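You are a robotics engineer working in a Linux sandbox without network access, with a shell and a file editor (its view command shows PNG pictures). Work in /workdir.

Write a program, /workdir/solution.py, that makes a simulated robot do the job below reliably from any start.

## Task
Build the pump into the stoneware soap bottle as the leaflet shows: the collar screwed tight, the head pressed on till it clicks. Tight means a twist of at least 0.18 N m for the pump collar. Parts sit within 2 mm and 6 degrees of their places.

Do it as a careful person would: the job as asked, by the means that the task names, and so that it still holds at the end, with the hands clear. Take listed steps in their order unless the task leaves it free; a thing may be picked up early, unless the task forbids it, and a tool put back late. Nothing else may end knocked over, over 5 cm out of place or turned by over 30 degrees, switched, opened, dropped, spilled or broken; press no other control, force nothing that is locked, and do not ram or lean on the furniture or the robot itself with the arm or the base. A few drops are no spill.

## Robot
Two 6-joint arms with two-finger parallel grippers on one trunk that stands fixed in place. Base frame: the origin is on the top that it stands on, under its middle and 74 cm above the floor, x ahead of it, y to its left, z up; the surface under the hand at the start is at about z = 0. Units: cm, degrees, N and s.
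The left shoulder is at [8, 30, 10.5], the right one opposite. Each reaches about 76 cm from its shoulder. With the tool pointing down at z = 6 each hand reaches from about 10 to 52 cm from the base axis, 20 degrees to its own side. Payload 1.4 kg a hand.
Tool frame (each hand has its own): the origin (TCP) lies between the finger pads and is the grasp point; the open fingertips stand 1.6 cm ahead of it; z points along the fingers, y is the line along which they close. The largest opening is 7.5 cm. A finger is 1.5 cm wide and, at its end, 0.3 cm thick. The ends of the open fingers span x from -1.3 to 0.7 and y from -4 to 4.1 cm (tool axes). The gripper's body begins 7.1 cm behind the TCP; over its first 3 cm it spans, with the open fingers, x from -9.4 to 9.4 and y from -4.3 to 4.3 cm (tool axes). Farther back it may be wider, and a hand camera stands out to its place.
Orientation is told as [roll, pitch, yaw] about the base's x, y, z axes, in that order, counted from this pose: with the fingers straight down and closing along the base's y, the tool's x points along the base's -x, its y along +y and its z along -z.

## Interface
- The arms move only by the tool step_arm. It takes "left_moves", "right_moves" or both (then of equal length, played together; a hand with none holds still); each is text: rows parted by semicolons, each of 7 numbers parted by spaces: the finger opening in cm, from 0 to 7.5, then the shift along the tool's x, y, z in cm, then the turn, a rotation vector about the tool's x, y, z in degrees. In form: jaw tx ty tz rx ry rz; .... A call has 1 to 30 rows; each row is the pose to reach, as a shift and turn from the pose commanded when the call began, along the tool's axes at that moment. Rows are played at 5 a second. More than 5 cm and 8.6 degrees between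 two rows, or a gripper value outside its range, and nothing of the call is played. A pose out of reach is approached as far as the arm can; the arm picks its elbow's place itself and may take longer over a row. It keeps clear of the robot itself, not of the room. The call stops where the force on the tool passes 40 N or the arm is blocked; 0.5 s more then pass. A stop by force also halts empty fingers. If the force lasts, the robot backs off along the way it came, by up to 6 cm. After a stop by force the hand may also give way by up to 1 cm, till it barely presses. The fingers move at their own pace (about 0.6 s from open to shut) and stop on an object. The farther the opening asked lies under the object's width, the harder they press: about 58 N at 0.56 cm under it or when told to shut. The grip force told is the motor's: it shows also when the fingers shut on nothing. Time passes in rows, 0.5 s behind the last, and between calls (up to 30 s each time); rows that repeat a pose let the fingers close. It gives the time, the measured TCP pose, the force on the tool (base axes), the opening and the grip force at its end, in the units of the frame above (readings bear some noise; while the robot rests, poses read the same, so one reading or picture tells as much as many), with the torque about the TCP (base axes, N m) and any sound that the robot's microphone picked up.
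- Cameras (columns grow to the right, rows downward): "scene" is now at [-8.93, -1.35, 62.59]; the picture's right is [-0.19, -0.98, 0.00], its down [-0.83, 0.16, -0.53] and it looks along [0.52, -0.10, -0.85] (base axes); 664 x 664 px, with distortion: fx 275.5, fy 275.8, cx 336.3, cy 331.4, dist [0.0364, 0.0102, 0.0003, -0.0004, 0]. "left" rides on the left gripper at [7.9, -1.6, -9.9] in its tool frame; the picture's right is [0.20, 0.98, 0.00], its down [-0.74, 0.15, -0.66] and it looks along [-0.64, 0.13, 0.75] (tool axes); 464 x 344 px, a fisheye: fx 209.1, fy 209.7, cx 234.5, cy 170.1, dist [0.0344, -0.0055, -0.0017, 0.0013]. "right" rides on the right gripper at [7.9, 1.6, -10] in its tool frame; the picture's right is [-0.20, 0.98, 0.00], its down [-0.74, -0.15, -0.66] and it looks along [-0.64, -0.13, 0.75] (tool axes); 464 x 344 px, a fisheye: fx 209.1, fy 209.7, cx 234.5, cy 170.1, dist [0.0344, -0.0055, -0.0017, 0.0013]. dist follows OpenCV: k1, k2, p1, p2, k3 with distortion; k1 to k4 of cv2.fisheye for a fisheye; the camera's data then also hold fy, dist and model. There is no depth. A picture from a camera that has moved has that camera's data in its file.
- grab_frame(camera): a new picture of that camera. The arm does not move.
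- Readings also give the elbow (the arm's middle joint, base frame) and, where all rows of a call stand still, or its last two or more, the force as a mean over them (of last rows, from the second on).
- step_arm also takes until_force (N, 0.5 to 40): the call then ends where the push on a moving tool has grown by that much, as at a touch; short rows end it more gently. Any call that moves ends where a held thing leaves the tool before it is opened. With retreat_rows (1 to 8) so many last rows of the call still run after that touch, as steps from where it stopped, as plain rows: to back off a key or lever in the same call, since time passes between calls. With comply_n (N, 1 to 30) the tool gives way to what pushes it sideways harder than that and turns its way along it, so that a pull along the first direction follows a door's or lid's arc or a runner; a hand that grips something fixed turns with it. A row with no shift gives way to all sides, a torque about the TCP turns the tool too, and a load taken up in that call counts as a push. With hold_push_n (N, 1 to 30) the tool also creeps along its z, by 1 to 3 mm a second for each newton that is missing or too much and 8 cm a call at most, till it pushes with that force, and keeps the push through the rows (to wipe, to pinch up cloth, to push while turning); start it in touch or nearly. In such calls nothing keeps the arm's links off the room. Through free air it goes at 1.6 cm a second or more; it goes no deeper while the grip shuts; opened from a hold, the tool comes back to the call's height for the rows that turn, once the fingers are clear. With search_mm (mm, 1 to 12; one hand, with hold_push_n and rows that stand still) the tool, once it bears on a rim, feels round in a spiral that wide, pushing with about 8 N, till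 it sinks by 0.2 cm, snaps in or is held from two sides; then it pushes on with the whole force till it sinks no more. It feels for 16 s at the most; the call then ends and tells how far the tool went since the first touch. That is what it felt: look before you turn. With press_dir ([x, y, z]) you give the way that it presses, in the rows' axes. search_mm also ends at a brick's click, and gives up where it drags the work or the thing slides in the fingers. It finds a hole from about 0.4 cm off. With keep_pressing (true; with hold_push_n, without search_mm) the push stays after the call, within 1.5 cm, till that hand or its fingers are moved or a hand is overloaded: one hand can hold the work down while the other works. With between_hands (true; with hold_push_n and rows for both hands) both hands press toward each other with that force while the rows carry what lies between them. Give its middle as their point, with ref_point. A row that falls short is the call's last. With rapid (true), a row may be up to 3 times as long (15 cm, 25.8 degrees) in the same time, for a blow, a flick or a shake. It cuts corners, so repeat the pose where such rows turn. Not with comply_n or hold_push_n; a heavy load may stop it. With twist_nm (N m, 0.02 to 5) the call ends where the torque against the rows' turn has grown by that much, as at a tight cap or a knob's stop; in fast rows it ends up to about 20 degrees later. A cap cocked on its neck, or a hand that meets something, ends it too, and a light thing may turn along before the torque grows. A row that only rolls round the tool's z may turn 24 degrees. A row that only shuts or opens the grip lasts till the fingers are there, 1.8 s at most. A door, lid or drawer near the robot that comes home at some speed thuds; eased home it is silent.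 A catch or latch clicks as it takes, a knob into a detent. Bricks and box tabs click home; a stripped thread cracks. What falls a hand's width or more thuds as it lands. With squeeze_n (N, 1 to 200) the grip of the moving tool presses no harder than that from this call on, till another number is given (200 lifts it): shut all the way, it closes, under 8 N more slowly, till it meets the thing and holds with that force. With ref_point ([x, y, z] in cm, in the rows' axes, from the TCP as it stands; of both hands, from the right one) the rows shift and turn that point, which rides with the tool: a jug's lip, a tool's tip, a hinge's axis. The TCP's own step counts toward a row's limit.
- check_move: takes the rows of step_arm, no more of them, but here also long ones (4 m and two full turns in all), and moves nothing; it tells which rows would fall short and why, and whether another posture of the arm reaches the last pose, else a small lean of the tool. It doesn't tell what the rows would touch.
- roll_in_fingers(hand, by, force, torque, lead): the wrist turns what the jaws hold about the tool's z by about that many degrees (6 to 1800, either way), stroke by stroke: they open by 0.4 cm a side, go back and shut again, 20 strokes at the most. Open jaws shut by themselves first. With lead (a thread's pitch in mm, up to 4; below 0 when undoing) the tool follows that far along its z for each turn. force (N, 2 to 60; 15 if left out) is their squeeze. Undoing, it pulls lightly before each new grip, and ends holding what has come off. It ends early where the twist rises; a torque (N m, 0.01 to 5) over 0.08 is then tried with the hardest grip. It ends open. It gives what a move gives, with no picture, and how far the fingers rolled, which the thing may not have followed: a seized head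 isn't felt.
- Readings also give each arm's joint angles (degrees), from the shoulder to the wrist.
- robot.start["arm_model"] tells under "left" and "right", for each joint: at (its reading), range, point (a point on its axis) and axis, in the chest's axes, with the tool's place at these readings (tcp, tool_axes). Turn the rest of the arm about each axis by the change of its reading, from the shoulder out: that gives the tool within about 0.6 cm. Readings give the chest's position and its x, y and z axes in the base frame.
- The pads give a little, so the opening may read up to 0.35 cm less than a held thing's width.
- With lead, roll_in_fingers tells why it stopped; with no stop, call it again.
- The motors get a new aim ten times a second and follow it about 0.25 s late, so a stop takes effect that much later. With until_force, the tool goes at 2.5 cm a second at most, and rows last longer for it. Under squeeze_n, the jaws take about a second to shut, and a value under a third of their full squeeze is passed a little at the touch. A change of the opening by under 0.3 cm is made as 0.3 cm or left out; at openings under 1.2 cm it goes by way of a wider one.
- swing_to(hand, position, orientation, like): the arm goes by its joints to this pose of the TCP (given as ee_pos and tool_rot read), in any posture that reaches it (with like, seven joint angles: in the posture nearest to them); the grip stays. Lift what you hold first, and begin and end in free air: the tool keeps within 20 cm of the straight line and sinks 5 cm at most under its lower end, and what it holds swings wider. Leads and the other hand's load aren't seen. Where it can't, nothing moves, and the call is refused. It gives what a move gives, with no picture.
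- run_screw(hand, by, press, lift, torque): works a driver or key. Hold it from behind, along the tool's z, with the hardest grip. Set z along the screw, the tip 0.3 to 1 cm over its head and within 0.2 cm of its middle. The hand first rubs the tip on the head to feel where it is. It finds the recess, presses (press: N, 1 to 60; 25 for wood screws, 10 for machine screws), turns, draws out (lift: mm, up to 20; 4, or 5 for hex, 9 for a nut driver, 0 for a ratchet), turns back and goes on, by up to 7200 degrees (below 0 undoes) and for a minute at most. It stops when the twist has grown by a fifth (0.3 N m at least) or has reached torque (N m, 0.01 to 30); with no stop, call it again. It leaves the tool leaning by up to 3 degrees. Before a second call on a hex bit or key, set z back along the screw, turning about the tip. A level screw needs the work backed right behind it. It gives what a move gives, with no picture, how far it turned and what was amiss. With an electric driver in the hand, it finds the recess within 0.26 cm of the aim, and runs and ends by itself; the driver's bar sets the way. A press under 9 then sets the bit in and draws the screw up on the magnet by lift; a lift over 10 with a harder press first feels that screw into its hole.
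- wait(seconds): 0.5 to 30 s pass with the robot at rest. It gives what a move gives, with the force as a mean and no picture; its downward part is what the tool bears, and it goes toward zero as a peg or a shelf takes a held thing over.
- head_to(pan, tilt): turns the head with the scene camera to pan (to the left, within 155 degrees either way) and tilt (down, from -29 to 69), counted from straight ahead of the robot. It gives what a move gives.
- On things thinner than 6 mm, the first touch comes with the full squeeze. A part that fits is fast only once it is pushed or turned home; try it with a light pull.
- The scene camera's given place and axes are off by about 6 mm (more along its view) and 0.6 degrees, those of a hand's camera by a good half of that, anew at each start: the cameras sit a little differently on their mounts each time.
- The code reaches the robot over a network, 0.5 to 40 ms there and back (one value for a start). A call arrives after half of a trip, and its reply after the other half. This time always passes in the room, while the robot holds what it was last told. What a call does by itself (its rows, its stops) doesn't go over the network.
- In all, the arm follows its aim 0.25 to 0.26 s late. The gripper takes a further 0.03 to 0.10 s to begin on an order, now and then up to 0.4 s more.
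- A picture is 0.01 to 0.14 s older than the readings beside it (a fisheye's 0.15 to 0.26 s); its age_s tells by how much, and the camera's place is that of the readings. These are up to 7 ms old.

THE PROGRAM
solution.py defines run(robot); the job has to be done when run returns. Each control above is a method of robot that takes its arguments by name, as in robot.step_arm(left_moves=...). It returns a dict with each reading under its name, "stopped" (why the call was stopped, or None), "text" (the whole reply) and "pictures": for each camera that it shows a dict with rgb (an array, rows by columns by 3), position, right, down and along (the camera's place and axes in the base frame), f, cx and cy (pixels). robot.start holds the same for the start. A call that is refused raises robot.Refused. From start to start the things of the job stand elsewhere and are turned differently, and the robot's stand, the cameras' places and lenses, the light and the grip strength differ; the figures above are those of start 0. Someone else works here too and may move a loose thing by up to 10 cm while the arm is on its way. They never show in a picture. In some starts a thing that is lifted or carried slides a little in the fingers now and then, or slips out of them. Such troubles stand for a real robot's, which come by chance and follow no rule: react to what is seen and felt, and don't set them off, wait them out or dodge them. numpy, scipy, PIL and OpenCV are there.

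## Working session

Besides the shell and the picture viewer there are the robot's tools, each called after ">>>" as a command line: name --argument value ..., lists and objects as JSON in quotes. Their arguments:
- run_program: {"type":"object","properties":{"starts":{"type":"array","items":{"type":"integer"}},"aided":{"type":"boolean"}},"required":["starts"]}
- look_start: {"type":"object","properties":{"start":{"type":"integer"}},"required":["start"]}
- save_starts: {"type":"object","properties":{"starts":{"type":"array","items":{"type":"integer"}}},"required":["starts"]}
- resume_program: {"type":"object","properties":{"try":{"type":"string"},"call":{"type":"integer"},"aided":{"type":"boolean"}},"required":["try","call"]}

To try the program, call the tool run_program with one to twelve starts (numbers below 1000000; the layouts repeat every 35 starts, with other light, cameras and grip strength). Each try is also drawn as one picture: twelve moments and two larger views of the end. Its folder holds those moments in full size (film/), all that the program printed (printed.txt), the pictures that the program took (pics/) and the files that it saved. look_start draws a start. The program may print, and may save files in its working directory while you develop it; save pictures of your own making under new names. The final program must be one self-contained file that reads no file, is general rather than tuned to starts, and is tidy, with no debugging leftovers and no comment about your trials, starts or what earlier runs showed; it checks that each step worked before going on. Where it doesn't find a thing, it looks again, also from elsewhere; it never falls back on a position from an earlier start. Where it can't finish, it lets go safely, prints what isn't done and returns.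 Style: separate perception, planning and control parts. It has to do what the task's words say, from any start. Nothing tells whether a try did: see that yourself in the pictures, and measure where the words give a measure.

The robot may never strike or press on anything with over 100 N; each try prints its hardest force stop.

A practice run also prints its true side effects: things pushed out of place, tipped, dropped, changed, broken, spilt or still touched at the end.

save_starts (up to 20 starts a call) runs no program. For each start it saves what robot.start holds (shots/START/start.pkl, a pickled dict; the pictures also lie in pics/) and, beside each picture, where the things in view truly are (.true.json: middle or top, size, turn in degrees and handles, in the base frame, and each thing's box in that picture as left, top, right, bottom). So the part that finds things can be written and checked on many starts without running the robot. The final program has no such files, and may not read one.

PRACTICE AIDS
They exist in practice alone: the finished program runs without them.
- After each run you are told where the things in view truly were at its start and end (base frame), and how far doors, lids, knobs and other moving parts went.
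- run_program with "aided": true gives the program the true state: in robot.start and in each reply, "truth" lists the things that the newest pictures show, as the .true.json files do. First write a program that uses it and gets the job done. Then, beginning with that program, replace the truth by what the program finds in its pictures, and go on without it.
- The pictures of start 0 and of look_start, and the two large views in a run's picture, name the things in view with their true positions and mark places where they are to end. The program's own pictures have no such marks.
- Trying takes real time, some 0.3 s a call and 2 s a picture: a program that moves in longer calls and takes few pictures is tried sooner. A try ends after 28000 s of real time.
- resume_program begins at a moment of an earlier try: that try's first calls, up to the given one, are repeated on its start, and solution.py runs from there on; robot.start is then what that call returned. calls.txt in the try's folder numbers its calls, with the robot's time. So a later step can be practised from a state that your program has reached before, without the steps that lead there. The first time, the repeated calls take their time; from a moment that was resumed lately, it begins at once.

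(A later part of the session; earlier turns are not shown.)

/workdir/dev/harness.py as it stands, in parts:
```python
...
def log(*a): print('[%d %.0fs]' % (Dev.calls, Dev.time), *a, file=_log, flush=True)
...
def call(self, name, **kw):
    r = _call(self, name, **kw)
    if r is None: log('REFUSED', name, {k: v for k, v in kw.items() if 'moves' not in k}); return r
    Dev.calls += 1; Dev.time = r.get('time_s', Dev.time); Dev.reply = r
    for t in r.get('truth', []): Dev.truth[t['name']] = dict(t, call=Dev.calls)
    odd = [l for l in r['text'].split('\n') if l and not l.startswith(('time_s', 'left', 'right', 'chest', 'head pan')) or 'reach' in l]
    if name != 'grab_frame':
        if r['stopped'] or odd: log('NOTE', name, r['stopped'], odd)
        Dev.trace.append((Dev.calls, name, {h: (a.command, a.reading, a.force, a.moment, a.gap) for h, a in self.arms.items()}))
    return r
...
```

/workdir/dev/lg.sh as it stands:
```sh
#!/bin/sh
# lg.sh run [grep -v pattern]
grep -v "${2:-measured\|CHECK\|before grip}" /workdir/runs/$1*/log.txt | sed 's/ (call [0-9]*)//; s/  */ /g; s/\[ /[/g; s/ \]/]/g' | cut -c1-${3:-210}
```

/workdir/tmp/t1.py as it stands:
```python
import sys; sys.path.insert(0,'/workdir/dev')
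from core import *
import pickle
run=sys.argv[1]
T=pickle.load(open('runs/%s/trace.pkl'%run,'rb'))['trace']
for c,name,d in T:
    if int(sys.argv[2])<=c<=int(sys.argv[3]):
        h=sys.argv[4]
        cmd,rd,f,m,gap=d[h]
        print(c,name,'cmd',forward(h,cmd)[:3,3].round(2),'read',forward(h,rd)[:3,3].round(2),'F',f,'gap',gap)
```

```bash
cd /workdir; cut -c1-220 runs/032_start14/log.txt; sh dev/lg.sh 025_start6 "dipped\|SAYS" 200 | head -14;  sh dev/lg.sh 025_start26 "dipped\|SAYS\|gate spring" 200 | head -24; sh dev/lg.sh 025_start11 "no way\|SAYS\|WAY\|CHECK" 200
```

```text
[37 64s] restored 64.5 120.0
[39 122s]   measured #0 pics [0] | bottle 0.85/219 t0.0 err [ 0.05  0.06 -0.  ]
[42 123s]   measured #1 pics [1, 2] | bottle 0.89/351 t0.0 err [0.02 0.   0.  ] | gasket 0.19/204 t8.6 err [ 0.33 -1.19  0.61] T64
[42 123s]   measured #2 pics [1, 2] | bottle 0.89/355 t0.0 err [ 0.03  0.   -0.  ] | gasket 0.19/205 t8.8 err [ 0.34 -1.19  0.63] T64
[42 123s] askew 0.88
[42 123s] SEAT gasket [ 1.07 -0.36 63.84] TRUE gasket origin [-0.3   1.2  10.07] tilt 64 yaw 91.0 (call 42) bottle [41.0, 12.0, 6.4] tilt 0 yaw 63.0
[42 123s] SAYS the gasket does not sit in its place
[45 130s] found bottle fit 0.73 at [ 44.   -38.56  -0.2 ] t0 err [  3.07 -50.71  -1.4 ]
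[51 140s] WAY gasket cost 0.6 left 0 lean 53 open 4.22 cpu 7
[55 144s]   measured #3 pics [7] | gasket 0.82/100 t63.3 err [ 0.03 -0.04 -0.07] T64
[55 144s] fill gasket 0.0 0.0
[58 148s] before grip gasket pad off [-0.03 -0.    0.  ] gap 4.2 q [-28.  21. -10.  69.  -4.  49.] lag [-0.04  0.16  0.09 -0.06  0.6  -0.52]
[59 151s] gripped gasket pad off [-0.03  0.03 -0.01] gap 2.85 q [-28.  21. -10.  69.  -4.  49.] lag [-0.07  0.17  0.07 -0.08  0.59 -0.52]
[66 166s]   measured #4 pics [10] | bottle 0.74/145 t0.0 err [ 0.05 -0.16  0.  ]
[71 174s]   measured #5 pics [12, 13] | bottle 0.62/243 t0.0 err [ 0.01 -0.04  0.  ] | gasket 0.79/114 t3.2 err [-0.03 -0.04  0.09] T4
[75 177s]   measured #6 pics [14, 15] | bottle 0.61/243 t0.0 err [ 0.05 -0.03  0.  ] | gasket 0.85/115 t0.2 err [ 0.05 -0.05  0.04]
[75 177s] gate gasket off [ 0.   -0.02  0.1 ] turn [-0.13  0.13 -0.  ] gap 2.85 TRUE gasket origin [ 0.    0.   11.77] tilt 1 yaw 29.0 (call 75) bottle [41.0, 12.0, 6.4] tilt 0 yaw 63.0
[79 180s]   measured #7 pics [16, 17] | bottle 0.61/192 t0.0 err [ 0.06 -0.05  0.  ] | gasket 0.82/113 t0.5 err [-0.01 -0.09  0.04]
[79 180s] gate gasket off [-0.07 -0.04  0.05] turn [ 0.06  0.47 -0.  ] gap 2.85 TRUE gasket origin [ 0.    0.   10.77] tilt 1 yaw 28.0 (call 79) bottle [41.0, 12.0, 6.4] tilt 0 yaw 63.0
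[83 182s]   measured #8 pics [18, 19] | bottle 0.59/190 t0.0 err [ 0.06 -0.05  0.  ] | gasket 0.78/113 t0.4 err [ 0.02 -0.08  0.05]
[83 182s] gate gasket off [-0.04 -0.04  0.05] turn [ 0.16  0.41 -0.  ] gap 2.85 TRUE gasket origin [ 0.    0.   10.77] tilt 1 yaw 28.0 (call 83) bottle [41.0, 12.0, 6.4] tilt 0 yaw 63.0
[88 187s]   measured #9 pics [20, 21] | bottle 0.67/233 t0.0 err [ 0.06 -0.03  0.  ] | gasket 0.73/181 t0.9 err [ 0.11  0.02 -0.15]
[88 187s] SEAT gasket [ 0.07 -0.11  0.85] TRUE gasket origin [ 0.    0.   10.46] tilt 0 yaw 29.0 (call 88) bottle [41.0, 12.0, 6.4] tilt 0 yaw 63.0
[88 187s] END TRUE gasket origin [ 0.    0.   10.46] tilt 0 yaw 29.0 (call 88) bottle [41.0, 12.0, 6.4] tilt 0 yaw 63.0
[88 187s] real 96 s cpu 12 s, 88 calls, 22 pictures
[0 0s] found bottle fit 0.83 at [41.42 3.62 1.] t0 err [-0.33 0.16 -0.2]
[13 12s] found barrel fit 0.76 at [33.93 -15.07 2.02] t88 err [-0.01 -0.26 -0.05] T91
[13 12s] found collar fit 0.79 at [29.5 15.09 1.29] t4 err [-0.37 0.09 0.06]
[13 12s] found head fit 0.63 at [25.5 -23.64 1.28] t7 err [-0.24 1.06 -0.01]
[13 12s] found piston fit 0.83 at [31.69 -9.87 1.17] t2 err [-0.33 -0.04 -0.04]
[13 12s] found spring fit 0.71 at [38.51 14.23 1.42] t25 err [-0.45 -0.11 0.12]
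[38 68s] found barrel fit 0.68 at [33.88 -15.1 2.11] t89 err [0.14 -0.22 -0.05] T91
[38 68s] found collar fit 0.76 at [29.58 15.08 1.31] t4 err [-0.17 0.09 0.07]
[38 68s] found head fit 0.59 at [25.91 -23.85 1.26] t5 err [1.82 -8.17 -0.01] T180
[38 68s] found piston fit 0.78 at [31.97 -9.89 1.18] t2 err [-0.03 -0.03 -0.03]
[38 68s] found spring fit 0.65 at [38.44 15.53 1.86] t85 err [-0.01 -0.11 -0.34]
[38 68s] CHECKPOINT gasket 38
[41 83s] measured #0 pics [26] | gasket 0.80/111 t1.1 err [-0.16 0.12 -0.04]
[41 83s] fill gasket 0.798145 0.2208207
[0 0s] found bottle fit 0.83 at [37.51 4.04 1.] t0 err [-0.05 0.06 -0.2]
[13 13s] found barrel fit 0.72 at [36.9 8.94 2.45] t91 err [0.65 0.57 0.13] T84
[13 13s] found collar fit 0.79 at [15.8 -10.22 1.42] t8 err [-0.55 -0. 0.17]
[13 13s] found head fit 0.78 at [20.98 0.07 1.4] t15 err [-0.45 -0.1 0.24]
[13 13s] found piston fit 0.79 at [31.77 -6.87 1.17] t1 err [-0.31 -0.05 -0.04]
[13 13s] found spring fit 0.49 at [44.28 1.47 1.76] t84 err [0.47 0.18 -0.43]
[37 65s] found barrel fit 0.72 at [36.56 8.47 1.79] t85 err [0.19 0.21 0.04] T84
[37 65s] found collar fit 0.77 at [16.33 -10.09 1.23] t2 err [-0.16 -0. -0.]
[37 65s] found head fit 0.74 at [21.19 0.5 1.21] t2 err [-0.08 0.08 -0.]
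[37 65s] found piston fit 0.75 at [31.97 -6.79 1.18] t2 err [-0.1 0.11 -0.03]
[37 65s] found spring fit 0.72 at [42.98 0.35 1.21] t5 err [0.03 -0.16 0.01]
[37 65s] CHECKPOINT gasket 37
[40 78s] measured #0 pics [26] | gasket 0.76/113 t1.0 err [0.05 0.16 -0.06]
[40 78s] fill gasket 0.6390659 0.20140412
[40 78s] WAY gasket cost 0.2 left 0 lean 23 open 4.22 cpu 22
[42 81s] found bottle NONE
[44 85s] measured #1 pics [28] | gasket 0.82/105 t0.6 err [0.01 0.07 -0.06]
[44 85s] fill gasket 0.77579105 0.19860925
[47 89s] before grip gasket pad off [0.01 0.06 -0.01] gap 4.26 q [-50. -3. 39. 34. -5. 9.] lag [-0.15 0.09 -0.12 -1. 0.22 -0.17]
[48 92s] gripped gasket pad off [0.02 0.05 0.] gap 2.84 q [-50. -3. 39. 34. -5. 9.] lag [-0.11 0.09 -0.1 -0.99 0.14 -0.17]
[55 105s] measured #2 pics [31] | bottle 0.90/186 t0.0 err [-0.03 -0.3 0.]
[60 112s] measured #3 pics [33, 34] | bottle 0.90/381 t0.1 err [0.01 -0.11 0.] | gasket 0.76/180 t0.6 err [-0.01 -0.01 -0.]
[64 115s] measured #4 pics [35, 36] | bottle 0.85/381 t0.1 err [0. -0.06 0.] | gasket 0.69/181 t0.3 err [-0.03 -0. 0.03]
[64 115s] gate gasket off [-0.03 -0.05 -0.01] turn [-0.18 -0.24 0.] gap 2.84 TRUE gasket origin [0. -0.1 11.66] tilt 1 yaw -107.0 bottle [35.7, 4.3, 6.4] tilt 0 yaw -89.0
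[0 0s] found bottle fit 0.84 at [37.02 -7.06 1.] t0 err [0.18 -0.06 -0.2]
[13 13s] found barrel fit 0.73 at [11.31 -4.09 1.36] t81 err [-0.3 0.26 -0.01] T84
[13 13s] found collar fit 0.74 at [14.16 2.43 1.3] t4 err [-0.47 0.24 0.06]
[13 13s] found head fit 0.80 at [19.67 -6.19 1.41] t18 err [-0.32 -0.04 0.16]
[13 13s] found piston fit 0.77 at [27.21 -15.49 1.22] t5 err [-0.39 0.08 -0.]
[13 13s] found spring fit 0.80 at [17.07 9.16 1.17] t1 err [-0.33 0.22 -0.03]
[37 61s] found barrel fit 0.74 at [11.31 -4.16 1.72] t85 err [-0.19 0.12 0.02] T84
[37 61s] found collar fit 0.72 at [14.61 2.29 1.22] t1 err [-0.09 0.12 -0.02]
[37 61s] found head fit 0.78 at [19.78 -6.19 1.43] t19 err [-0.17 -0.03 0.1]
[37 61s] found piston fit 0.76 at [27.69 -15.62 1.17] t1 err [-0.1 -0.02 -0.04]
[37 61s] found spring fit 0.75 at [17.26 9.21 1.18] t2 err [-0.1 0.24 -0.02]
[40 75s] measured #0 pics [26] | gasket 0.70/130 t0.6 err [-0.09 0.11 -0.01]
[40 75s] fill gasket 0.93857336 0.26990545
[46 90s] measured #1 pics [29] | gasket 0.78/114 t0.4 err [-0.07 0.08 -0.02]
[46 90s] fill gasket 0.92401826 0.3635761
[48 92s] before grip gasket pad off [0.02 -0.02 -0.01] gap 4.25 q [61. 18. 13. 56. 15. -74.] lag [-0.07 1. 0.06 -0.53 0.15 -0.01]
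[49 95s] gripped gasket pad off [-0.12 0.01 -0.08] gap 2.92 q [61. 18. 13. 56. 15. -74.] lag [-0.24 0.87 0.07 -0.57 0.17 -0.12]
[56 110s] measured #2 pics [32] | bottle 0.65/162 t0.0 err [0.09 -0.02 0.]
[61 117s] measured #3 pics [34, 35] | bottle 0.78/364 t0.0 err [0.07 -0.01 0.] | gasket 0.77/167 t1.5 err [-0.01 -0.01 0.09]
[65 120s] measured #4 pics [36, 37] | bottle 0.80/363 t0.0 err [0.06 -0.03 0.] | gasket 0.73/170 t0.6 err [-0.03 -0.04 0.06]
[65 120s] gate gasket off [0.02 -0.01 -0.17] turn [-0.38 0.49 -0.] gap 2.92 TRUE gasket origin [0.1 0. 11.46] tilt 1 yaw 147.0 bottle [35.6, -7.2, 6.4] tilt 0 yaw 96.0
[69 122s] measured #5 pics [38, 39] | bottle 0.77/322 t0.0 err [0.06 -0.04 0.] | gasket 0.75/172 t0.2 err [0.01 0. 0.04]
[69 122s] gate gasket off [-0.05 0.05 -0.16] turn [-0.15 0.17 0.] gap 2.92 TRUE gasket origin [0. 0. 10.57] tilt 1 yaw 146.0 bottle [35.6, -7.2, 6.4] tilt 0 yaw 96.0
[73 126s] measured #6 pics [40, 41] | bottle 0.76/346 t0.0 err [0.05 -0.04 0.] | gasket 0.70/172 t0.5 err [-0.04 0.01 0.02]
[73 126s] gate gasket off [0.01 -0.05 0.12] turn [-0.17 -0.49 -0.] gap 2.92 TRUE gasket origin [0.1 -0.1 10.86] tilt 0 yaw 146.0 bottle [35.6, -7.2, 6.4] tilt 0 yaw 96.0
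[78 130s] measured #7 pics [42, 43] | bottle 0.80/294 t0.0 err [0.09 -0.03 0.] | gasket 0.75/166 t0.7 err [0.03 0.02 -0.06]
[78 130s] SEAT gasket [0.06 -0.02 0.69] TRUE gasket origin [0.1 -0.1 10.46] tilt 0 yaw 146.0 bottle [35.6, -7.2, 6.4] tilt 0 yaw 96.0
[83 139s] rival barrel score 12.01 fit 0.78 t78 -> t83 support 0.84
[83 139s] measured #8 pics [46] | barrel 0.86/157 t83.6 err [-0.08 0.07 -0.] T84
[86 146s] rival barrel score 21.14 fit 0.75 t83 -> t84 support 0.81
[86 146s] measured #9 pics [46, 48] | barrel 0.81/314 t84.5 err [-0.09 0.05 0.05] T84
[92 158s] measured #10 pics [51] | barrel 0.83/189 t84.6 err [-0.13 0.04 0.01] T84
[92 158s] fill barrel 0.97048396 0.85312223
[96 164s] before grip barrel pad off [-0.08 -0. -0.09] gap 4.22 q [67. 25. 6. 58. -5. 29.] lag [-0.15 -1.33 0.07 0.03 -0.11 -0.95]
[97 167s] gripped barrel pad off [-0.07 -0.03 -0.07] gap 2.86 q [67. 25. 6. 58. -5. 28.] lag [-0.15 -1.33 0.1 -0.04 -0.11 -0.66]
[99 169s] found bottle NONE
[102 177s] measured #11 pics [53] | bottle 0.81/80 t0.0 err [0.09 -0.04 -0.] | gasket 0.57/76 t0.8 err [0.01 0.02 -0.08]
[103 177s] found bottle NONE
[106 198s] NOTE step_arm stopped in row 23 (right hand): the arm was blocked (hand on the other arm); the commanded pose is now the measured one ['stops so far: 1', 'stopped in row 23 (right hand): th
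[108 199s] NOTE swing_to None ['stops so far: 1']
[109 204s] NOTE step_arm None ['stops so far: 1']
[111 205s] NOTE swing_to None ['stops so far: 1']
[112 212s] NOTE step_arm stopped in row 30 (right hand): the arm was blocked; the commanded pose is now the measured one ['stops so far: 2', 'stopped in row 30 (right hand): the arm was blocked; the c
[114 214s] NOTE swing_to None ['stops so far: 2']
[115 221s] NOTE step_arm stopped in row 30 (right hand): the arm was blocked; the commanded pose is now the measured one ['stops so far: 3', 'stopped in row 30 (right hand): the arm was blocked; the c
[117 222s] NOTE swing_to None ['stops so far: 3']
[118 229s] NOTE step_arm stopped in row 30 (right hand): the arm was blocked; the commanded pose is now the measured one ['stops so far: 4', 'stopped in row 30 (right hand): the arm was blocked; the c
[119 230s] NOTE step_arm None ['stops so far: 4']
[120 232s] NOTE step_arm None ['stops so far: 4']
[122 233s] NOTE swing_to None ['stops so far: 4']
[123 238s] NOTE step_arm None ['stops so far: 4']
[124 239s] NOTE step_arm None ['stops so far: 4']
[125 239s] measured #12 pics [60] | bottle 0.71/147 t0.0 err [0.02 -0.07 0.] | gasket 0.68/82 t0.7 err [-0.03 -0.01 -0.08]
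[127 241s] NOTE swing_to None ['stops so far: 4']
[128 248s] NOTE step_arm stopped in row 30 (right hand): the arm was blocked; the commanded pose is now the measured one ['stops so far: 5', 'stopped in row 30 (right hand): the arm was blocked; the c
[130 249s] NOTE swing_to None ['stops so far: 5']
[131 253s] NOTE step_arm None ['stops so far: 5']
[133 254s] NOTE swing_to None ['stops so far: 5']
[134 262s] NOTE step_arm stopped in row 30 (right hand): the arm was blocked; the commanded pose is now the measured one ['stops so far: 6', 'stopped in row 30 (right hand): the arm was blocked; the c
[136 263s] NOTE swing_to None ['stops so far: 6']
[137 270s] NOTE step_arm stopped in row 30 (right hand): the arm was blocked; the commanded pose is now the measured one ['stops so far: 7', 'stopped in row 30 (right hand): the arm was blocked; the c
[139 271s] NOTE swing_to None ['stops so far: 7']
[140 278s] NOTE step_arm stopped in row 30 (right hand): the arm was blocked; the commanded pose is now the measured one ['stops so far: 8', 'stopped in row 30 (right hand): the arm was blocked; the c
[141 279s] NOTE step_arm None ['stops so far: 8']
[142 281s] NOTE step_arm None ['stops so far: 8']
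[144 283s] NOTE swing_to None ['stops so far: 8']
[145 289s] NOTE step_arm None ['stops so far: 8']
[146 293s] NOTE step_arm None ['stops so far: 8']
[148 294s] NOTE swing_to None ['stops so far: 8']
[149 299s] NOTE step_arm None ['stops so far: 8']
[150 300s] NOTE step_arm None ['stops so far: 8']
[151 300s] measured #13 pics [68] | bottle 0.82/102 t0.0 err [0.08 -0.08 -0.] | gasket 0.56/76 t0.7 err [0.02 -0.02 -0.08]
[153 307s] NOTE step_arm None ['stops so far: 8']
[154 308s] NOTE step_arm None ['stops so far: 8']
[155 309s] NOTE wait None ['stops so far: 8']
[157 309s] measured #14 pics [70, 71] | bottle 0.83/102 t0.0 err [0.01 -0.07 -0.] | gasket 0.54/76 t0.8 err [-0.05 -0.02 -0.08] | barrel 0.66/380 t4.0 err [0.03 0.06 0.11] T5
[158 311s] NOTE step_arm None ['stops so far: 8']
[159 312s] NOTE wait None ['stops so far: 8']
[161 312s] measured #15 pics [72, 73] | bottle 0.83/102 t0.0 err [-0.01 -0.07 -0.] | gasket 0.56/76 t0.8 err [-0.07 -0.01 -0.08] | barrel 0.63/377 t1.2 err [0.05 -0.04 0.03]
[161 312s] gate barrel off [-0.09 -0.18 -0.27] turn [-1.08 0.53 0.] gap 2.82 TRUE barrel origin [-0.1 -0.1 12.01] tilt 1 yaw 120.0 bottle [35.6, -7.2, 6.4] tilt 0 yaw 96.0
[162 316s] NOTE step_arm None ['stops so far: 8']
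[163 317s] NOTE wait None ['stops so far: 8']
[165 317s] measured #16 pics [74, 75] | bottle 0.65/203 t0.0 err [0.01 -0.04 -0.] | gasket 0.62/114 t0.6 err [-0.05 0.02 -0.06] | barrel 0.54/277 t0.9 err [-0.01 0.02 0.07]
[165 317s] gate barrel off [-0.02 0.16 0.18] turn [0.59 -0.69 0.] gap 2.82 TRUE barrel origin [0. 0.1 5.6] tilt 1 yaw 120.0 bottle [35.6, -7.2, 6.4] tilt 0 yaw 96.0
[166 319s] NOTE step_arm None ['stops so far: 8']
[167 320s] NOTE wait None ['stops so far: 8']
[169 320s] measured #17 pics [76, 77] | bottle 0.71/194 t0.0 err [0.04 -0.05 -0.] | gasket 0.62/104 t0.6 err [-0.02 0.01 -0.07] | barrel 0.49/253 t0.7 err [0.02 -0.05 0.01]
[169 320s] gate barrel off [-0.02 0. 0.01] turn [-0.59 -0.44 0.] gap 2.82 TRUE barrel origin [0. 0. 5.5] tilt 1 yaw 120.0 bottle [35.6, -7.2, 6.4] tilt 0 yaw 96.0
[170 322s] NOTE step_arm None ['stops so far: 8']
[171 324s] NOTE wait None ['stops so far: 8']
[173 324s] measured #18 pics [78, 79] | bottle 0.64/239 t0.1 err [-0.02 -0.03 -0.1] | gasket 0.76/101 t0.5 err [-0.06 -0.12 -0.07] | barrel 0.57/251 t2.5 err [0.07 -0.12 -0.09] T3
[173 324s] gate barrel off [0.08 0.15 1.11] turn [2.5 -0. -0.] gap 2.82 TRUE barrel origin [0. 0.3 4.91] tilt 3 yaw 120.0 bottle [35.7, -7.1, 6.5] tilt 1 yaw 96.0
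[174 326s] NOTE step_arm None ['stops so far: 8']
[175 327s] NOTE step_arm None ['stops so far: 8']
[176 328s] NOTE step_arm None ['stops so far: 8']
[177 329s] NOTE step_arm None ['stops so far: 8']
[178 330s] NOTE step_arm None ['stops so far: 8']
[179 331s] NOTE step_arm None ['stops so far: 8']
[180 332s] NOTE wait None ['stops so far: 8']
[182 332s] measured #19 pics [80, 81] | bottle 0.74/244 t0.1 err [0.07 0.03 0.] | gasket 0.87/100 t0.5 err [0.02 -0.04 -0.07] | barrel 0.46/253 t2.2 err [0.13 -0.01 -0.07] T3
[182 332s] gate barrel off [0.17 0.11 1.03] turn [2.18 0.55 -0.] gap 2.82 TRUE barrel origin [0.1 0.2 4.91] tilt 3 yaw 119.0 bottle [35.6, -7.1, 6.4] tilt 1 yaw 96.0
< truncated lines 165-505 >
...'stops so far: 8']
[532 908s] NOTE step_arm None ['stops so far: 8']
[533 909s] NOTE step_arm None ['stops so far: 8']
[533 909s] tighten turn 3.0 twist 0.050 holder -0.024 read 2.9 F [-2.9 1.8 0.2] [1. -1.2 -0.6] M [-0.17 -0.06 0.03] [0.09 0.01 -0.03]
[534 910s] NOTE step_arm None ['stops so far: 8']
[534 910s] tighten turn 5.9 twist 0.067 holder -0.043 read 5.9 F [-2.1 0.7 -0.8] [0.9 -0.3 -0.7] M [-0.17 0.03 0.05] [0.1 -0.05 -0.05]
[535 912s] NOTE step_arm None ['stops so far: 8']
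[535 912s] tighten turn 8.9 twist 0.057 holder -0.038 read 8.9 F [-2. 0.8 0.1] [1.7 -0.8 0.3] M [0.03 0.04 0.04] [-0.09 -0.09 -0.05]
[536 913s] NOTE step_arm None ['stops so far: 8']
[536 913s] tighten turn 11.9 twist 0.071 holder -0.020 read 11.6 F [-2.2 0.3 0.4] [0. -0.1 0.6] M [0.03 0.06 0.05] [-0.07 -0.13 -0.02]
[537 914s] NOTE step_arm None ['stops so far: 8']
[537 914s] tighten turn 14.6 twist 0.070 holder -0.076 read 14.3 F [-1. 0.2 0.1] [0.5 0. -0.1] M [0.05 0.09 0.06] [-0.09 -0.11 -0.08]
[538 915s] NOTE step_arm None ['stops so far: 8']
[538 915s] tighten turn 17.3 twist 0.080 holder -0.039 read 17.1 F [-2.1 1.7 1.3] [1.6 -0.5 0.3] M [-0.07 0.02 0.06] [0.13 -0.02 -0.05]
[539 916s] NOTE step_arm None ['stops so far: 8']
[539 916s] tighten turn 20.1 twist 0.050 holder -0.036 read 19.8 F [-2.1 2.3 0.4] [0.7 -0.7 -0.1] M [-0.12 0.01 0.03] [0.13 -0.04 -0.04]
[540 917s] NOTE step_arm None ['stops so far: 8']
[540 917s] tighten turn 22.8 twist 0.095 holder -0.037 read 22.7 F [-3.4 1.6 -0.1] [1.6 0.4 -0.1] M [0.11 0.01 0.06] [-0.12 -0.07 -0.05]
[541 918s] NOTE step_arm None ['stops so far: 8']
[541 918s] tighten turn 25.7 twist 0.074 holder -0.033 read 25.5 F [-2.3 1.5 -0.2] [1.2 -1.1 -0.1] M [0.09 0.06 0.05] [-0.07 -0.07 -0.04]
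[542 920s] NOTE step_arm None ['stops so far: 8']
[542 920s] tighten turn 28.5 twist 0.089 holder -0.017 read 27.9 F [-2.8 0.2 0.4] [0.4 -0.3 0.7] M [0.04 0.05 0.06] [-0.08 -0.12 -0.02]
[543 921s] NOTE step_arm None ['stops so far: 8']
[543 921s] tighten turn 30.9 twist 0.071 holder -0.038 read 30.8 F [-1.9 1.4 0.4] [1.8 -1.2 -0.2] M [0.02 0.02 0.05] [0.01 -0.04 -0.05]
[544 922s] NOTE step_arm None ['stops so far: 8']
[545 924s] NOTE step_arm None ['stops so far: 8']
[546 925s] NOTE step_arm None ['stops so far: 8']
[547 926s] NOTE step_arm None ['stops so far: 8']
[548 927s] NOTE step_arm None ['stops so far: 8']
[549 930s] NOTE step_arm None ['stops so far: 8']
[550 932s] NOTE wait None ['stops so far: 8']
[552 932s] measured #71 pics [205, 206] | bottle 0.82/273 t0.2 err [-0.01 -0.01 0.03] | piston 0.65/103 t1.2 err [-0.02 0.02 -0.15] | collar 0.70/401 t0.4 err [-0.02 -0.01 0.01]
[552 932s] stroke collar [9.21] lag [-0.55 -1.16 0.79 -0.85 0.5 -0.54] TRUE collar origin [0. 0. 9.23] tilt 0 yaw -64.0 bottle [35.6, -7.0, 6.4] tilt 0 yaw 94.0
[553 934s] NOTE step_arm None ['stops so far: 8']
[554 936s] NOTE step_arm None ['stops so far: 8']
[555 937s] NOTE step_arm None ['stops so far: 8']
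[555 937s] tighten turn 3.0 twist 0.066 holder -0.080 read 3.0 F [-0.9 0.2 0.] [0.1 -0.5 -0.6] M [-0.07 0.01 0.06] [0.01 -0.02 -0.08]
[556 938s] NOTE step_arm None ['stops so far: 8']
[556 938s] tighten turn 6.0 twist 0.073 holder -0.028 read 5.7 F [-0.3 -0.1 0.4] [0.4 -0.4 0.1] M [0. 0.11 0.07] [-0.05 -0.12 -0.03]
[557 940s] NOTE step_arm None ['stops so far: 8']
[557 940s] tighten turn 8.7 twist 0.057 holder -0.023 read 8.4 F [-1.1 0.8 0.] [-0.5 0.5 -0.7] M [-0.05 0.09 0.05] [0. -0.09 -0.02]
[558 941s] NOTE step_arm None ['stops so far: 8']
[558 941s] tighten turn 11.4 twist 0.066 holder -0.035 read 11.0 F [-0.9 0.7 -0.1] [-0.6 0.1 0.8] M [0.02 0.11 0.06] [-0.07 -0.06 -0.03]
[559 942s] NOTE step_arm None ['stops so far: 8']
[559 942s] tighten turn 14.0 twist 0.071 holder -0.046 read 14.1 F [-1.5 0.5 0.5] [-0.1 2.1 0.] M [-0.08 0. 0.06] [0.12 -0.01 -0.05]
[560 943s] NOTE step_arm None ['stops so far: 8']
[560 943s] tighten turn 17.1 twist 0.070 holder -0.030 read 16.9 F [-1.3 0.4 0.5] [-1. -0.6 -0.1] M [0.03 0.14 0.06] [-0.06 -0.1 -0.02]
[561 944s] NOTE step_arm None ['stops so far: 8']
[561 944s] tighten turn 19.9 twist 0.160 holder -0.047 read 19.5 F [-2.4 0.9 0.5] [0.3 0.4 0.3] M [0.06 0.08 0.14] [-0.03 -0.05 -0.05]
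[562 945s] NOTE step_arm None ['stops so far: 8']
[563 946s] NOTE step_arm None ['stops so far: 8']
[563 946s] tighten turn 20.6 twist 0.130 holder -0.044 read 20.7 F [-1.2 0.6 -0.6] [-0.6 0.3 0.9] M [0.1 0.1 0.12] [-0.04 -0.02 -0.04]
[564 947s] NOTE step_arm None ['stops so far: 8']
[564 947s] tighten turn 21.7 twist 0.141 holder -0.059 read 21.5 F [-2.5 0.3 -0.7] [-0.9 -0.8 -0.2] M [0.05 0.04 0.12] [-0.04 -0.04 -0.05]
[565 948s] NOTE step_arm None ['stops so far: 8']
[565 948s] tighten turn 22.5 twist 0.166 holder -0.137 read 22.6 F [-1.9 0.2 -0.3] [-0.9 0.3 0.3] M [0.05 0.08 0.15] [-0.02 0.01 -0.13]
[566 949s] NOTE step_arm None ['stops so far: 8']
[567 950s] NOTE step_arm None ['stops so far: 8']
[567 950s] tighten turn 23.7 twist 0.178 holder -0.138 read 23.7 F [-2.1 0.6 -0.5] [0.2 0. 0.3] M [0.08 0.06 0.16] [-0.02 -0.05 -0.14]
[568 951s] NOTE step_arm None ['stops so far: 8']
[569 952s] NOTE step_arm None ['stops so far: 8']
[569 952s] tighten turn 24.8 twist 0.185 holder -0.110 read 24.6 F [-1.7 0.8 0.2] [-0.1 0.2 0.4] M [0.04 0.12 0.17] [-0.07 -0.08 -0.11]
[570 953s] NOTE step_arm None ['stops so far: 8']
[571 954s] NOTE step_arm None ['stops so far: 8']
[571 954s] tighten turn 25.7 twist 0.197 holder -0.178 read 25.7 F [-2. 0.7 0.4] [0.2 -0.1 0.3] M [0.02 0.09 0.18] [0. -0.08 -0.18]
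[572 955s] NOTE step_arm None ['stops so far: 8']
[573 956s] NOTE step_arm None ['stops so far: 8']
[573 956s] tighten turn 26.8 twist 0.213 holder -0.130 read 26.8 F [-1.5 0.7 -0.7] [0.1 -0.5 0.6] M [0.06 0.08 0.2] [-0.03 -0.04 -0.13]
[574 957s] NOTE step_arm None ['stops so far: 8']
[575 958s] NOTE step_arm None ['stops so far: 8']
[575 958s] tighten turn 27.8 twist 0.163 holder -0.182 read 27.7 F [-1.5 0.4 0.] [-0.3 0.2 -0.6] M [0. 0.12 0.15] [-0.06 -0.09 -0.18]
[576 960s] NOTE step_arm None ['stops so far: 8']
[576 960s] tighten turn 28.7 twist 0.238 holder -0.183 read 28.6 F [-3.2 -0.2 0.] [0.6 1. 0.7] M [0.03 0.08 0.21] [-0.06 -0.04 -0.19]
[577 960s] NOTE step_arm None ['stops so far: 8']
[578 962s] NOTE step_arm None ['stops so far: 8']
[578 962s] tighten turn 29.8 twist 0.277 holder -0.225 read 29.7 F [-1.9 0.1 0.1] [0.3 1.1 0.2] M [0.09 0.03 0.26] [-0.07 -0.07 -0.23]
[579 962s] NOTE step_arm None ['stops so far: 8']
[580 964s] NOTE step_arm None ['stops so far: 8']
[580 964s] tighten turn 30.9 twist 0.270 holder -0.251 read 30.6 F [-1.1 0.2 -0.7] [-0.4 1. 1.2] M [0.04 0.04 0.26] [0.02 -0.11 -0.25]
[581 965s] NOTE step_arm None ['stops so far: 8']
[582 966s] NOTE step_arm None ['stops so far: 8']
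[583 968s] NOTE step_arm None ['stops so far: 8']
[584 969s] NOTE step_arm None ['stops so far: 8']
[585 970s] NOTE step_arm None ['stops so far: 8']
[586 973s] NOTE step_arm None ['stops so far: 8']
[587 974s] NOTE wait None ['stops so far: 8']
[589 974s] measured #72 pics [207, 208] | bottle 0.79/273 t0.3 err [0.07 0.01 0.04] | piston 0.63/106 t1.1 err [-0.03 0.03 -0.14] | collar 0.70/400 t0.5 err [0.06 0.02 -0.01]
[589 974s] stroke collar [9.19] lag [-0.45 -1.08 0.56 -0.78 0.35 -0.67] TRUE collar origin [0. 0. 9.23] tilt 0 yaw -93.0 bottle [35.5, -7.0, 6.4] tilt 0 yaw 94.0
[590 976s] NOTE step_arm None ['stops so far: 8']
[591 979s] NOTE step_arm None ['stops so far: 8']
[592 980s] NOTE step_arm None ['stops so far: 8']
[592 980s] tighten turn 3.0 twist 0.319 holder -0.268 read 1.7 F [-1.4 0.8 -1.] [-1.4 1.4 0.2] M [-0.03 0.1 0.31] [-0.11 -0.11 -0.26]
[593 981s] NOTE step_arm None ['stops so far: 8']
[594 982s] NOTE step_arm None ['stops so far: 8']
[594 982s] tighten turn 2.9 twist 0.392 holder -0.351 read 2.5 F [-0.8 0.9 0.1] [0. -0.4 0.2] M [-0.09 0.07 0.39] [0.13 -0.04 -0.35]
[595 983s] NOTE step_arm None ['stops so far: 8']
[596 984s] NOTE step_arm None ['stops so far: 8']
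[596 984s] tighten turn 3.7 twist 0.357 holder -0.325 read 3.2 F [0.1 0.7 -0.1] [-0.4 -0.6 0.8] M [-0.01 0.16 0.36] [-0.04 -0.08 -0.32]
[597 985s] NOTE step_arm None ['stops so far: 8']
[597 985s] tighten turn 4.2 twist 0.412 holder -0.355 read 3.8 F [-2. 1. 0.1] [0.7 -0.3 0.1] M [0.09 0.03 0.4] [-0.07 0.01 -0.36]
[598 986s] NOTE step_arm None ['stops so far: 8']
[599 987s] NOTE step_arm None ['stops so far: 8']
[599 987s] tighten turn 5.1 twist 0.435 holder -0.392 read 4.8 F [-0.7 0.3 -0.5] [-1.5 0.5 -0.5] M [0.03 0.09 0.43] [-0.1 -0.03 -0.38]
[600 988s] NOTE step_arm None ['stops so far: 8']
[601 990s] NOTE step_arm None ['stops so far: 8']
[602 991s] NOTE step_arm None ['stops so far: 8']
[603 992s] NOTE step_arm None ['stops so far: 8']
[604 994s] NOTE step_arm None ['stops so far: 8']
[605 996s] NOTE step_arm None ['stops so far: 8']
[606 997s] NOTE step_arm None ['stops so far: 8']
[607 998s] NOTE step_arm None ['stops so far: 8']
[608 1002s] NOTE step_arm None ['stops so far: 8']
[609 1003s] NOTE wait None ['stops so far: 8']
[611 1003s] measured #73 pics [209, 210] | bottle 0.92/255 t0.0 err [0.07 0.05 0.01] | piston 0.65/72 t1.4 err [-0.03 0.11 -0.09] | collar 0.72/283 t0.4 err [0.06 0.04 -0.]
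[611 1003s] stroke collar [9.23] lag [0.06 -0.83 0.6 1.04 -0.21 0.33] TRUE collar origin [0. 0. 9.23] tilt 0 yaw -96.0 bottle [35.5, -7.0, 6.4] tilt 0 yaw 94.0
[613 1008s] NOTE step_arm None ['stops so far: 8']
[615 1015s] NOTE step_arm None ['stops so far: 8']
[616 1018s] NOTE step_arm None ['stops so far: 8']
[617 1018s] rival head score 7.64 fit 0.77 t8 -> t0 support 0.77
[617 1018s] rival head score 7.11 fit 0.74 t32 -> t35 support 0.36
[617 1018s] rival head score 7.08 fit 0.73 t27 -> t27 support 0.53
[617 1018s] rival head score 6.67 fit 0.78 t32 -> t30 support 0.49
[617 1018s] measured #74 pics [213] | head 0.77/125 t0.2 err [-0.16 0.23 -0.]
[618 1021s] NOTE step_arm None ['stops so far: 8']
[619 1021s] found bottle NONE
[620 1027s] NOTE step_arm None ['stops so far: 8']
[621 1027s] measured #75 pics [215] | head 0.65/142 t0.4 err [-0.12 0.21 -0.05]
[621 1027s] fill head 0.9885174 0.9218315
[622 1029s] NOTE step_arm None ['stops so far: 8']
[623 1030s] NOTE step_arm None ['stops so far: 8']
[624 1031s] NOTE step_arm None ['stops so far: 8']
[625 1033s] NOTE step_arm None ['stops so far: 8']
[625 1033s] before grip head pad off [-0.02 0.03 0.06] gap 3.84 q [50. 10. 25. 65. 28. -109.] lag [0.34 0.17 0.03 -0.09 -0.17 -0.69]
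[626 1036s] NOTE step_arm None ['stops so far: 8']
[626 1036s] gripped head pad off [-0.03 0.03 0.05] gap 2.48 q [50. 10. 25. 65. 28. -110.] lag [0.34 0.1 0.07 -0.18 -0.17 -0.39]
[627 1038s] NOTE step_arm None ['stops so far: 8']
[628 1038s] found bottle NONE
[629 1046s] NOTE step_arm None ['stops so far: 8']
[630 1048s] NOTE step_arm None ['stops so far: 8']
[632 1053s] NOTE step_arm None ['stops so far: 8']
[633 1054s] NOTE step_arm None ['stops so far: 8']
[634 1054s] measured #76 pics [218] | bottle 0.86/99 t0.0 err [0.08 -0.02 0.] | piston 0.71/31 t1.3 err [-0.03 0.02 -0.1] | collar 0.71/123 t0.4 err [0.09 -0.03 -0.]
[636 1060s] NOTE step_arm None ['stops so far: 8']
[637 1061s] NOTE wait None ['stops so far: 8']
[639 1061s] measured #77 pics [220, 221] | bottle 0.96/180 t0.0 err [0.05 0.02 0.] | piston 0.75/62 t1.3 err [-0.05 0.03 -0.09] | collar 0.70/243 t0.3 err [0.04 0.02 0.] | head 0.58/237 t2.2 err [-0.0
[640 1067s] NOTE step_arm None ['stops so far: 8']
[641 1068s] NOTE wait None ['stops so far: 8']
[643 1068s] measured #78 pics [222, 223] | bottle 0.96/202 t0.0 err [0.05 0.01 0.] | piston 0.69/51 t1.2 err [-0.05 0.01 -0.09] | collar 0.78/248 t0.4 err [0.04 0. 0.01] | head 0.61/277 t0.1 err [-0.0
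[643 1068s] gate head off [-0.03 0.06 -0.02] turn [0.04 0.03 -0.] gap 2.48 TRUE head origin [-1.5 0.2 15.3] tilt 1 yaw -94.0 bottle [35.5, -7.0, 6.4] tilt 0 yaw 94.0
[644 1070s] NOTE step_arm None ['stops so far: 8']
[645 1071s] NOTE wait None ['stops so far: 8']
[647 1071s] measured #79 pics [224, 225] | bottle 0.95/211 t0.0 err [0.05 0. 0.] | piston 0.72/40 t1.3 err [-0.06 0.01 -0.1] | collar 0.73/239 t0.3 err [0.04 0.01 0.01] | head 0.54/266 t0.4 err [-0.03
[647 1071s] gate head off [0.05 -0.01 -0.09] turn [-0.07 0.41 0.] gap 2.48 TRUE head origin [-1.5 0.1 14.4] tilt 1 yaw -94.0 bottle [35.5, -7.0, 6.4] tilt 0 yaw 94.0
[648 1074s] NOTE step_arm None ['stops so far: 8']
[649 1075s] NOTE step_arm None ['stops so far: 8']
[650 1076s] NOTE wait None ['stops so far: 8']
[652 1076s] measured #80 pics [226, 227] | bottle 0.96/221 t0.0 err [-0.04 0. 0.] | piston 0.57/25 t1.4 err [-0.04 0.05 -0.1] | collar 0.73/246 t0.3 err [-0.04 0.01 -0.] | head 0.54/264 t1.7 err [-0.0
[652 1076s] dipped head [-0.37] lag [-0.16 2.99 1.86 1.92 1.03 -0.14] TRUE head origin [-1.5 0.1 13.6] tilt 1 yaw -94.0 bottle [35.6, -7.0, 6.4] tilt 0 yaw 94.0
[653 1078s] NOTE step_arm None ['stops so far: 8']
[654 1080s] NOTE step_arm None ['stops so far: 8']
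[654 1080s] pressed [0. -0.6 12.2] 13.56
[655 1081s] NOTE step_arm None ['stops so far: 8']
[655 1081s] pressed [-1.3 -1.4 15.4] 13.46
[656 1082s] NOTE step_arm None ['stops so far: 8']
[656 1082s] pressed [-1.3 -0.2 18.1] 13.52
[657 1084s] NOTE step_arm None ['heard: snap', 'stops so far: 8']
[657 1084s] pressed [-1.3 0.8 21.9] 12.99
[658 1085s] NOTE step_arm None ['stops so far: 8']
[659 1086s] NOTE step_arm None ['stops so far: 8']
[660 1088s] NOTE step_arm None ['stops so far: 8']
[661 1090s] NOTE step_arm None ['stops so far: 8']
[662 1091s] NOTE wait None ['stops so far: 8']
[664 1091s] measured #81 pics [228, 229] | bottle 0.97/206 t0.0 err [-0.03 0.03 0.] | piston 0.25/13 t1.4 err [-0.05 0.08 -0.1] | collar 0.74/217 t0.3 err [-0.03 0.03 -0.] | head 0.51/273 t1.5 err [0.
[664 1091s] SEAT head [0.02 0.01 1.43] TRUE head origin [-1.6 0.1 13.] tilt 1 yaw -94.0 bottle [35.6, -7.0, 6.4] tilt 0 yaw 94.0
[665 1093s] NOTE step_arm None ['stops so far: 8']
[666 1094s] NOTE step_arm None ['stops so far: 8']
[668 1098s] NOTE step_arm None ['stops so far: 8']
[670 1103s] NOTE step_arm None ['stops so far: 8']
[670 1103s] END TRUE bottle origin [0. 0. 0.] tilt 0 yaw 94.0 bottle [35.6, -7.0, 6.4] tilt 0 yaw 94.0
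[670 1103s] END TRUE gasket origin [0.1 -0.1 10.46] tilt 0 yaw 148.0 bottle [35.6, -7.0, 6.4] tilt 0 yaw 94.0
[670 1103s] END TRUE barrel origin [0. -0.1 1.] tilt 0 yaw 119.0 bottle [35.6, -7.0, 6.4] tilt 0 yaw 94.0
[670 1103s] END TRUE ball origin [0. -0.2 7.6] tilt 90 yaw -79.0 bottle [35.6, -7.0, 6.4] tilt 0 yaw 94.0
[670 1103s] END TRUE spring origin [-0.1 -0.1 8.3] tilt 0 yaw -32.0 bottle [35.6, -7.0, 6.4] tilt 0 yaw 94.0
[670 1103s] END TRUE piston origin [0. 0. 10.41] tilt 0 yaw -75.0 bottle [35.6, -7.0, 6.4] tilt 0 yaw 94.0
[670 1103s] END TRUE collar origin [0. 0. 9.23] tilt 0 yaw -96.0 bottle [35.6, -7.0, 6.4] tilt 0 yaw 94.0
[670 1103s] END TRUE head origin [-1.6 0.1 13.] tilt 1 yaw -94.0 bottle [35.6, -7.0, 6.4] tilt 0 yaw 94.0
[670 1103s] real 3219 s cpu 219 s, 670 calls, 232 pictures
```

```bash
cd /workdir; cat > dev/g.sh <<'E'
#!/bin/sh
# g.sh run pattern width count
grep "$2" /workdir/runs/$1/log.txt | grep -v "None \['stops so far: [0-9]*'\]" | sed 's/  */ /g; s/\[ /[/g; s/(call [0-9]*) //' | cut -c1-${3:-170} | head -${4:-25}
E
sed -i "s/if l and not l.startswith(('time_s', 'left', 'right', 'chest', 'head pan'))/if l and not l.startswith(('time_s', 'left', 'right', 'chest', 'head pan', 'stops so far'))/" dev/harness.py
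for d in runs/02[2-5]_start*; do n=$(grep -c "NOTE.*stopped in" $d/log.txt); [ $n -gt 0 ] && echo $d $n; done; python3 tmp/t1.py 025_start11 98 124 right | cut -c1-150;  python3 tmp/t1.py 025_start11 106 106 left; sh dev/g.sh 025_start11 "no way\|SAYS\|WAY barrel" 150
```

```text
runs/023_start33 2
runs/024_start16 1
runs/024_start66 1
runs/025_start11 8
98 step_arm cmd [18.35  1.25  9.43] read [18.09  1.11  8.29] F [-0.3  0.  -0.7] gap 2.86
100 step_arm cmd [18.35  1.25  9.43] read [18.09  1.15  8.39] F [-0.3 -0.2  0. ] gap 2.86
101 step_arm cmd [18.35  1.25  9.43] read [18.09  1.17  8.42] F [-0.1 -0.1 -1.5] gap 2.82
104 step_arm cmd [ 27.16 -31.41  62.77] read [ 27.47 -30.64  62.1 ] F [-0.8  0.3 -0.6] gap 2.82
105 step_arm cmd [ 34.53 -30.3   60.62] read [ 33.46 -32.48  63.24] F [ 0.9 -1.4  4.8] gap 2.82
106 step_arm cmd [44.09 -4.18 36.85] read [44.09 -4.18 36.85] F [-0.1 -0.9 -0.3] gap 2.82
108 swing_to cmd [44.09 -4.18 36.85] read [44.09 -4.19 36.87] F [-0.8 -0.6  0. ] gap 2.82
109 step_arm cmd [44.09 -4.18 36.85] read [44.09 -4.18 36.86] F [-0.5  0.1 -1.5] gap 2.82
111 swing_to cmd [44.09 -4.18 36.85] read [44.24 -4.02 37.01] F [-0.6 -0.1  0.3] gap 2.82
112 step_arm cmd [43.9  -0.69 38.75] read [43.9  -0.69 38.75] F [ 0.1 -0.5  1. ] gap 2.82
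114 swing_to cmd [43.9  -0.69 38.75] read [43.98 -0.65 38.93] F [-0.2  0.3  2. ] gap 2.82
115 step_arm cmd [43.74  1.24 40.02] read [43.74  1.24 40.02] F [0.1 1.  0.9] gap 2.82
117 swing_to cmd [43.74  1.24 40.02] read [44.06  1.61 38.91] F [-1.   0.1 -0.3] gap 2.82
118 step_arm cmd [43.79  2.66 39.64] read [43.79  2.66 39.64] F [0.2 1.4 1.1] gap 2.82
119 step_arm cmd [43.79  2.66 39.64] read [43.8   2.65 39.63] F [ 0.8 -0.2  0.7] gap 2.82
120 step_arm cmd [43.8   2.65 39.63] read [43.8   2.65 39.63] F [0.6 0.1 0. ] gap 2.82
122 swing_to cmd [43.8   2.65 39.63] read [43.8   2.65 39.63] F [-0.2  0.7  1. ] gap 2.82
123 step_arm cmd [43.8   2.65 39.63] read [43.8   2.66 39.62] F [1.2 1.3 1.2] gap 2.82
124 step_arm cmd [43.8   2.65 39.63] read [43.8   2.66 39.62] F [0.1 1.2 0.6] gap 2.82
106 step_arm cmd [37.55 -1.2  21.29] read [37.55 -1.2  21.29] F [-0.8  1.2 -0.8] gap 1.39
[86 146s] WAY barrel cost 0.5 right 0 lean 90 open 4.2 cpu 32
[106 198s] no way right 2.0 2.99 -1.56
[112 212s] no way right 2.0 3.39 4
[115 221s] no way right 1.2 3.39 4
[118 229s] no way right 0.6 3.39 4
[118 229s] SAYS the right arm finds no way
[128 248s] no way right 2.0 3.39 4
[134 262s] no way right 2.0 3.39 4
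[137 270s] no way right 1.2 3.39 4
[140 278s] no way right 0.6 3.39 4
[140 278s] SAYS the right arm finds no way
[670 1103s] SAYS The pump is built.
```

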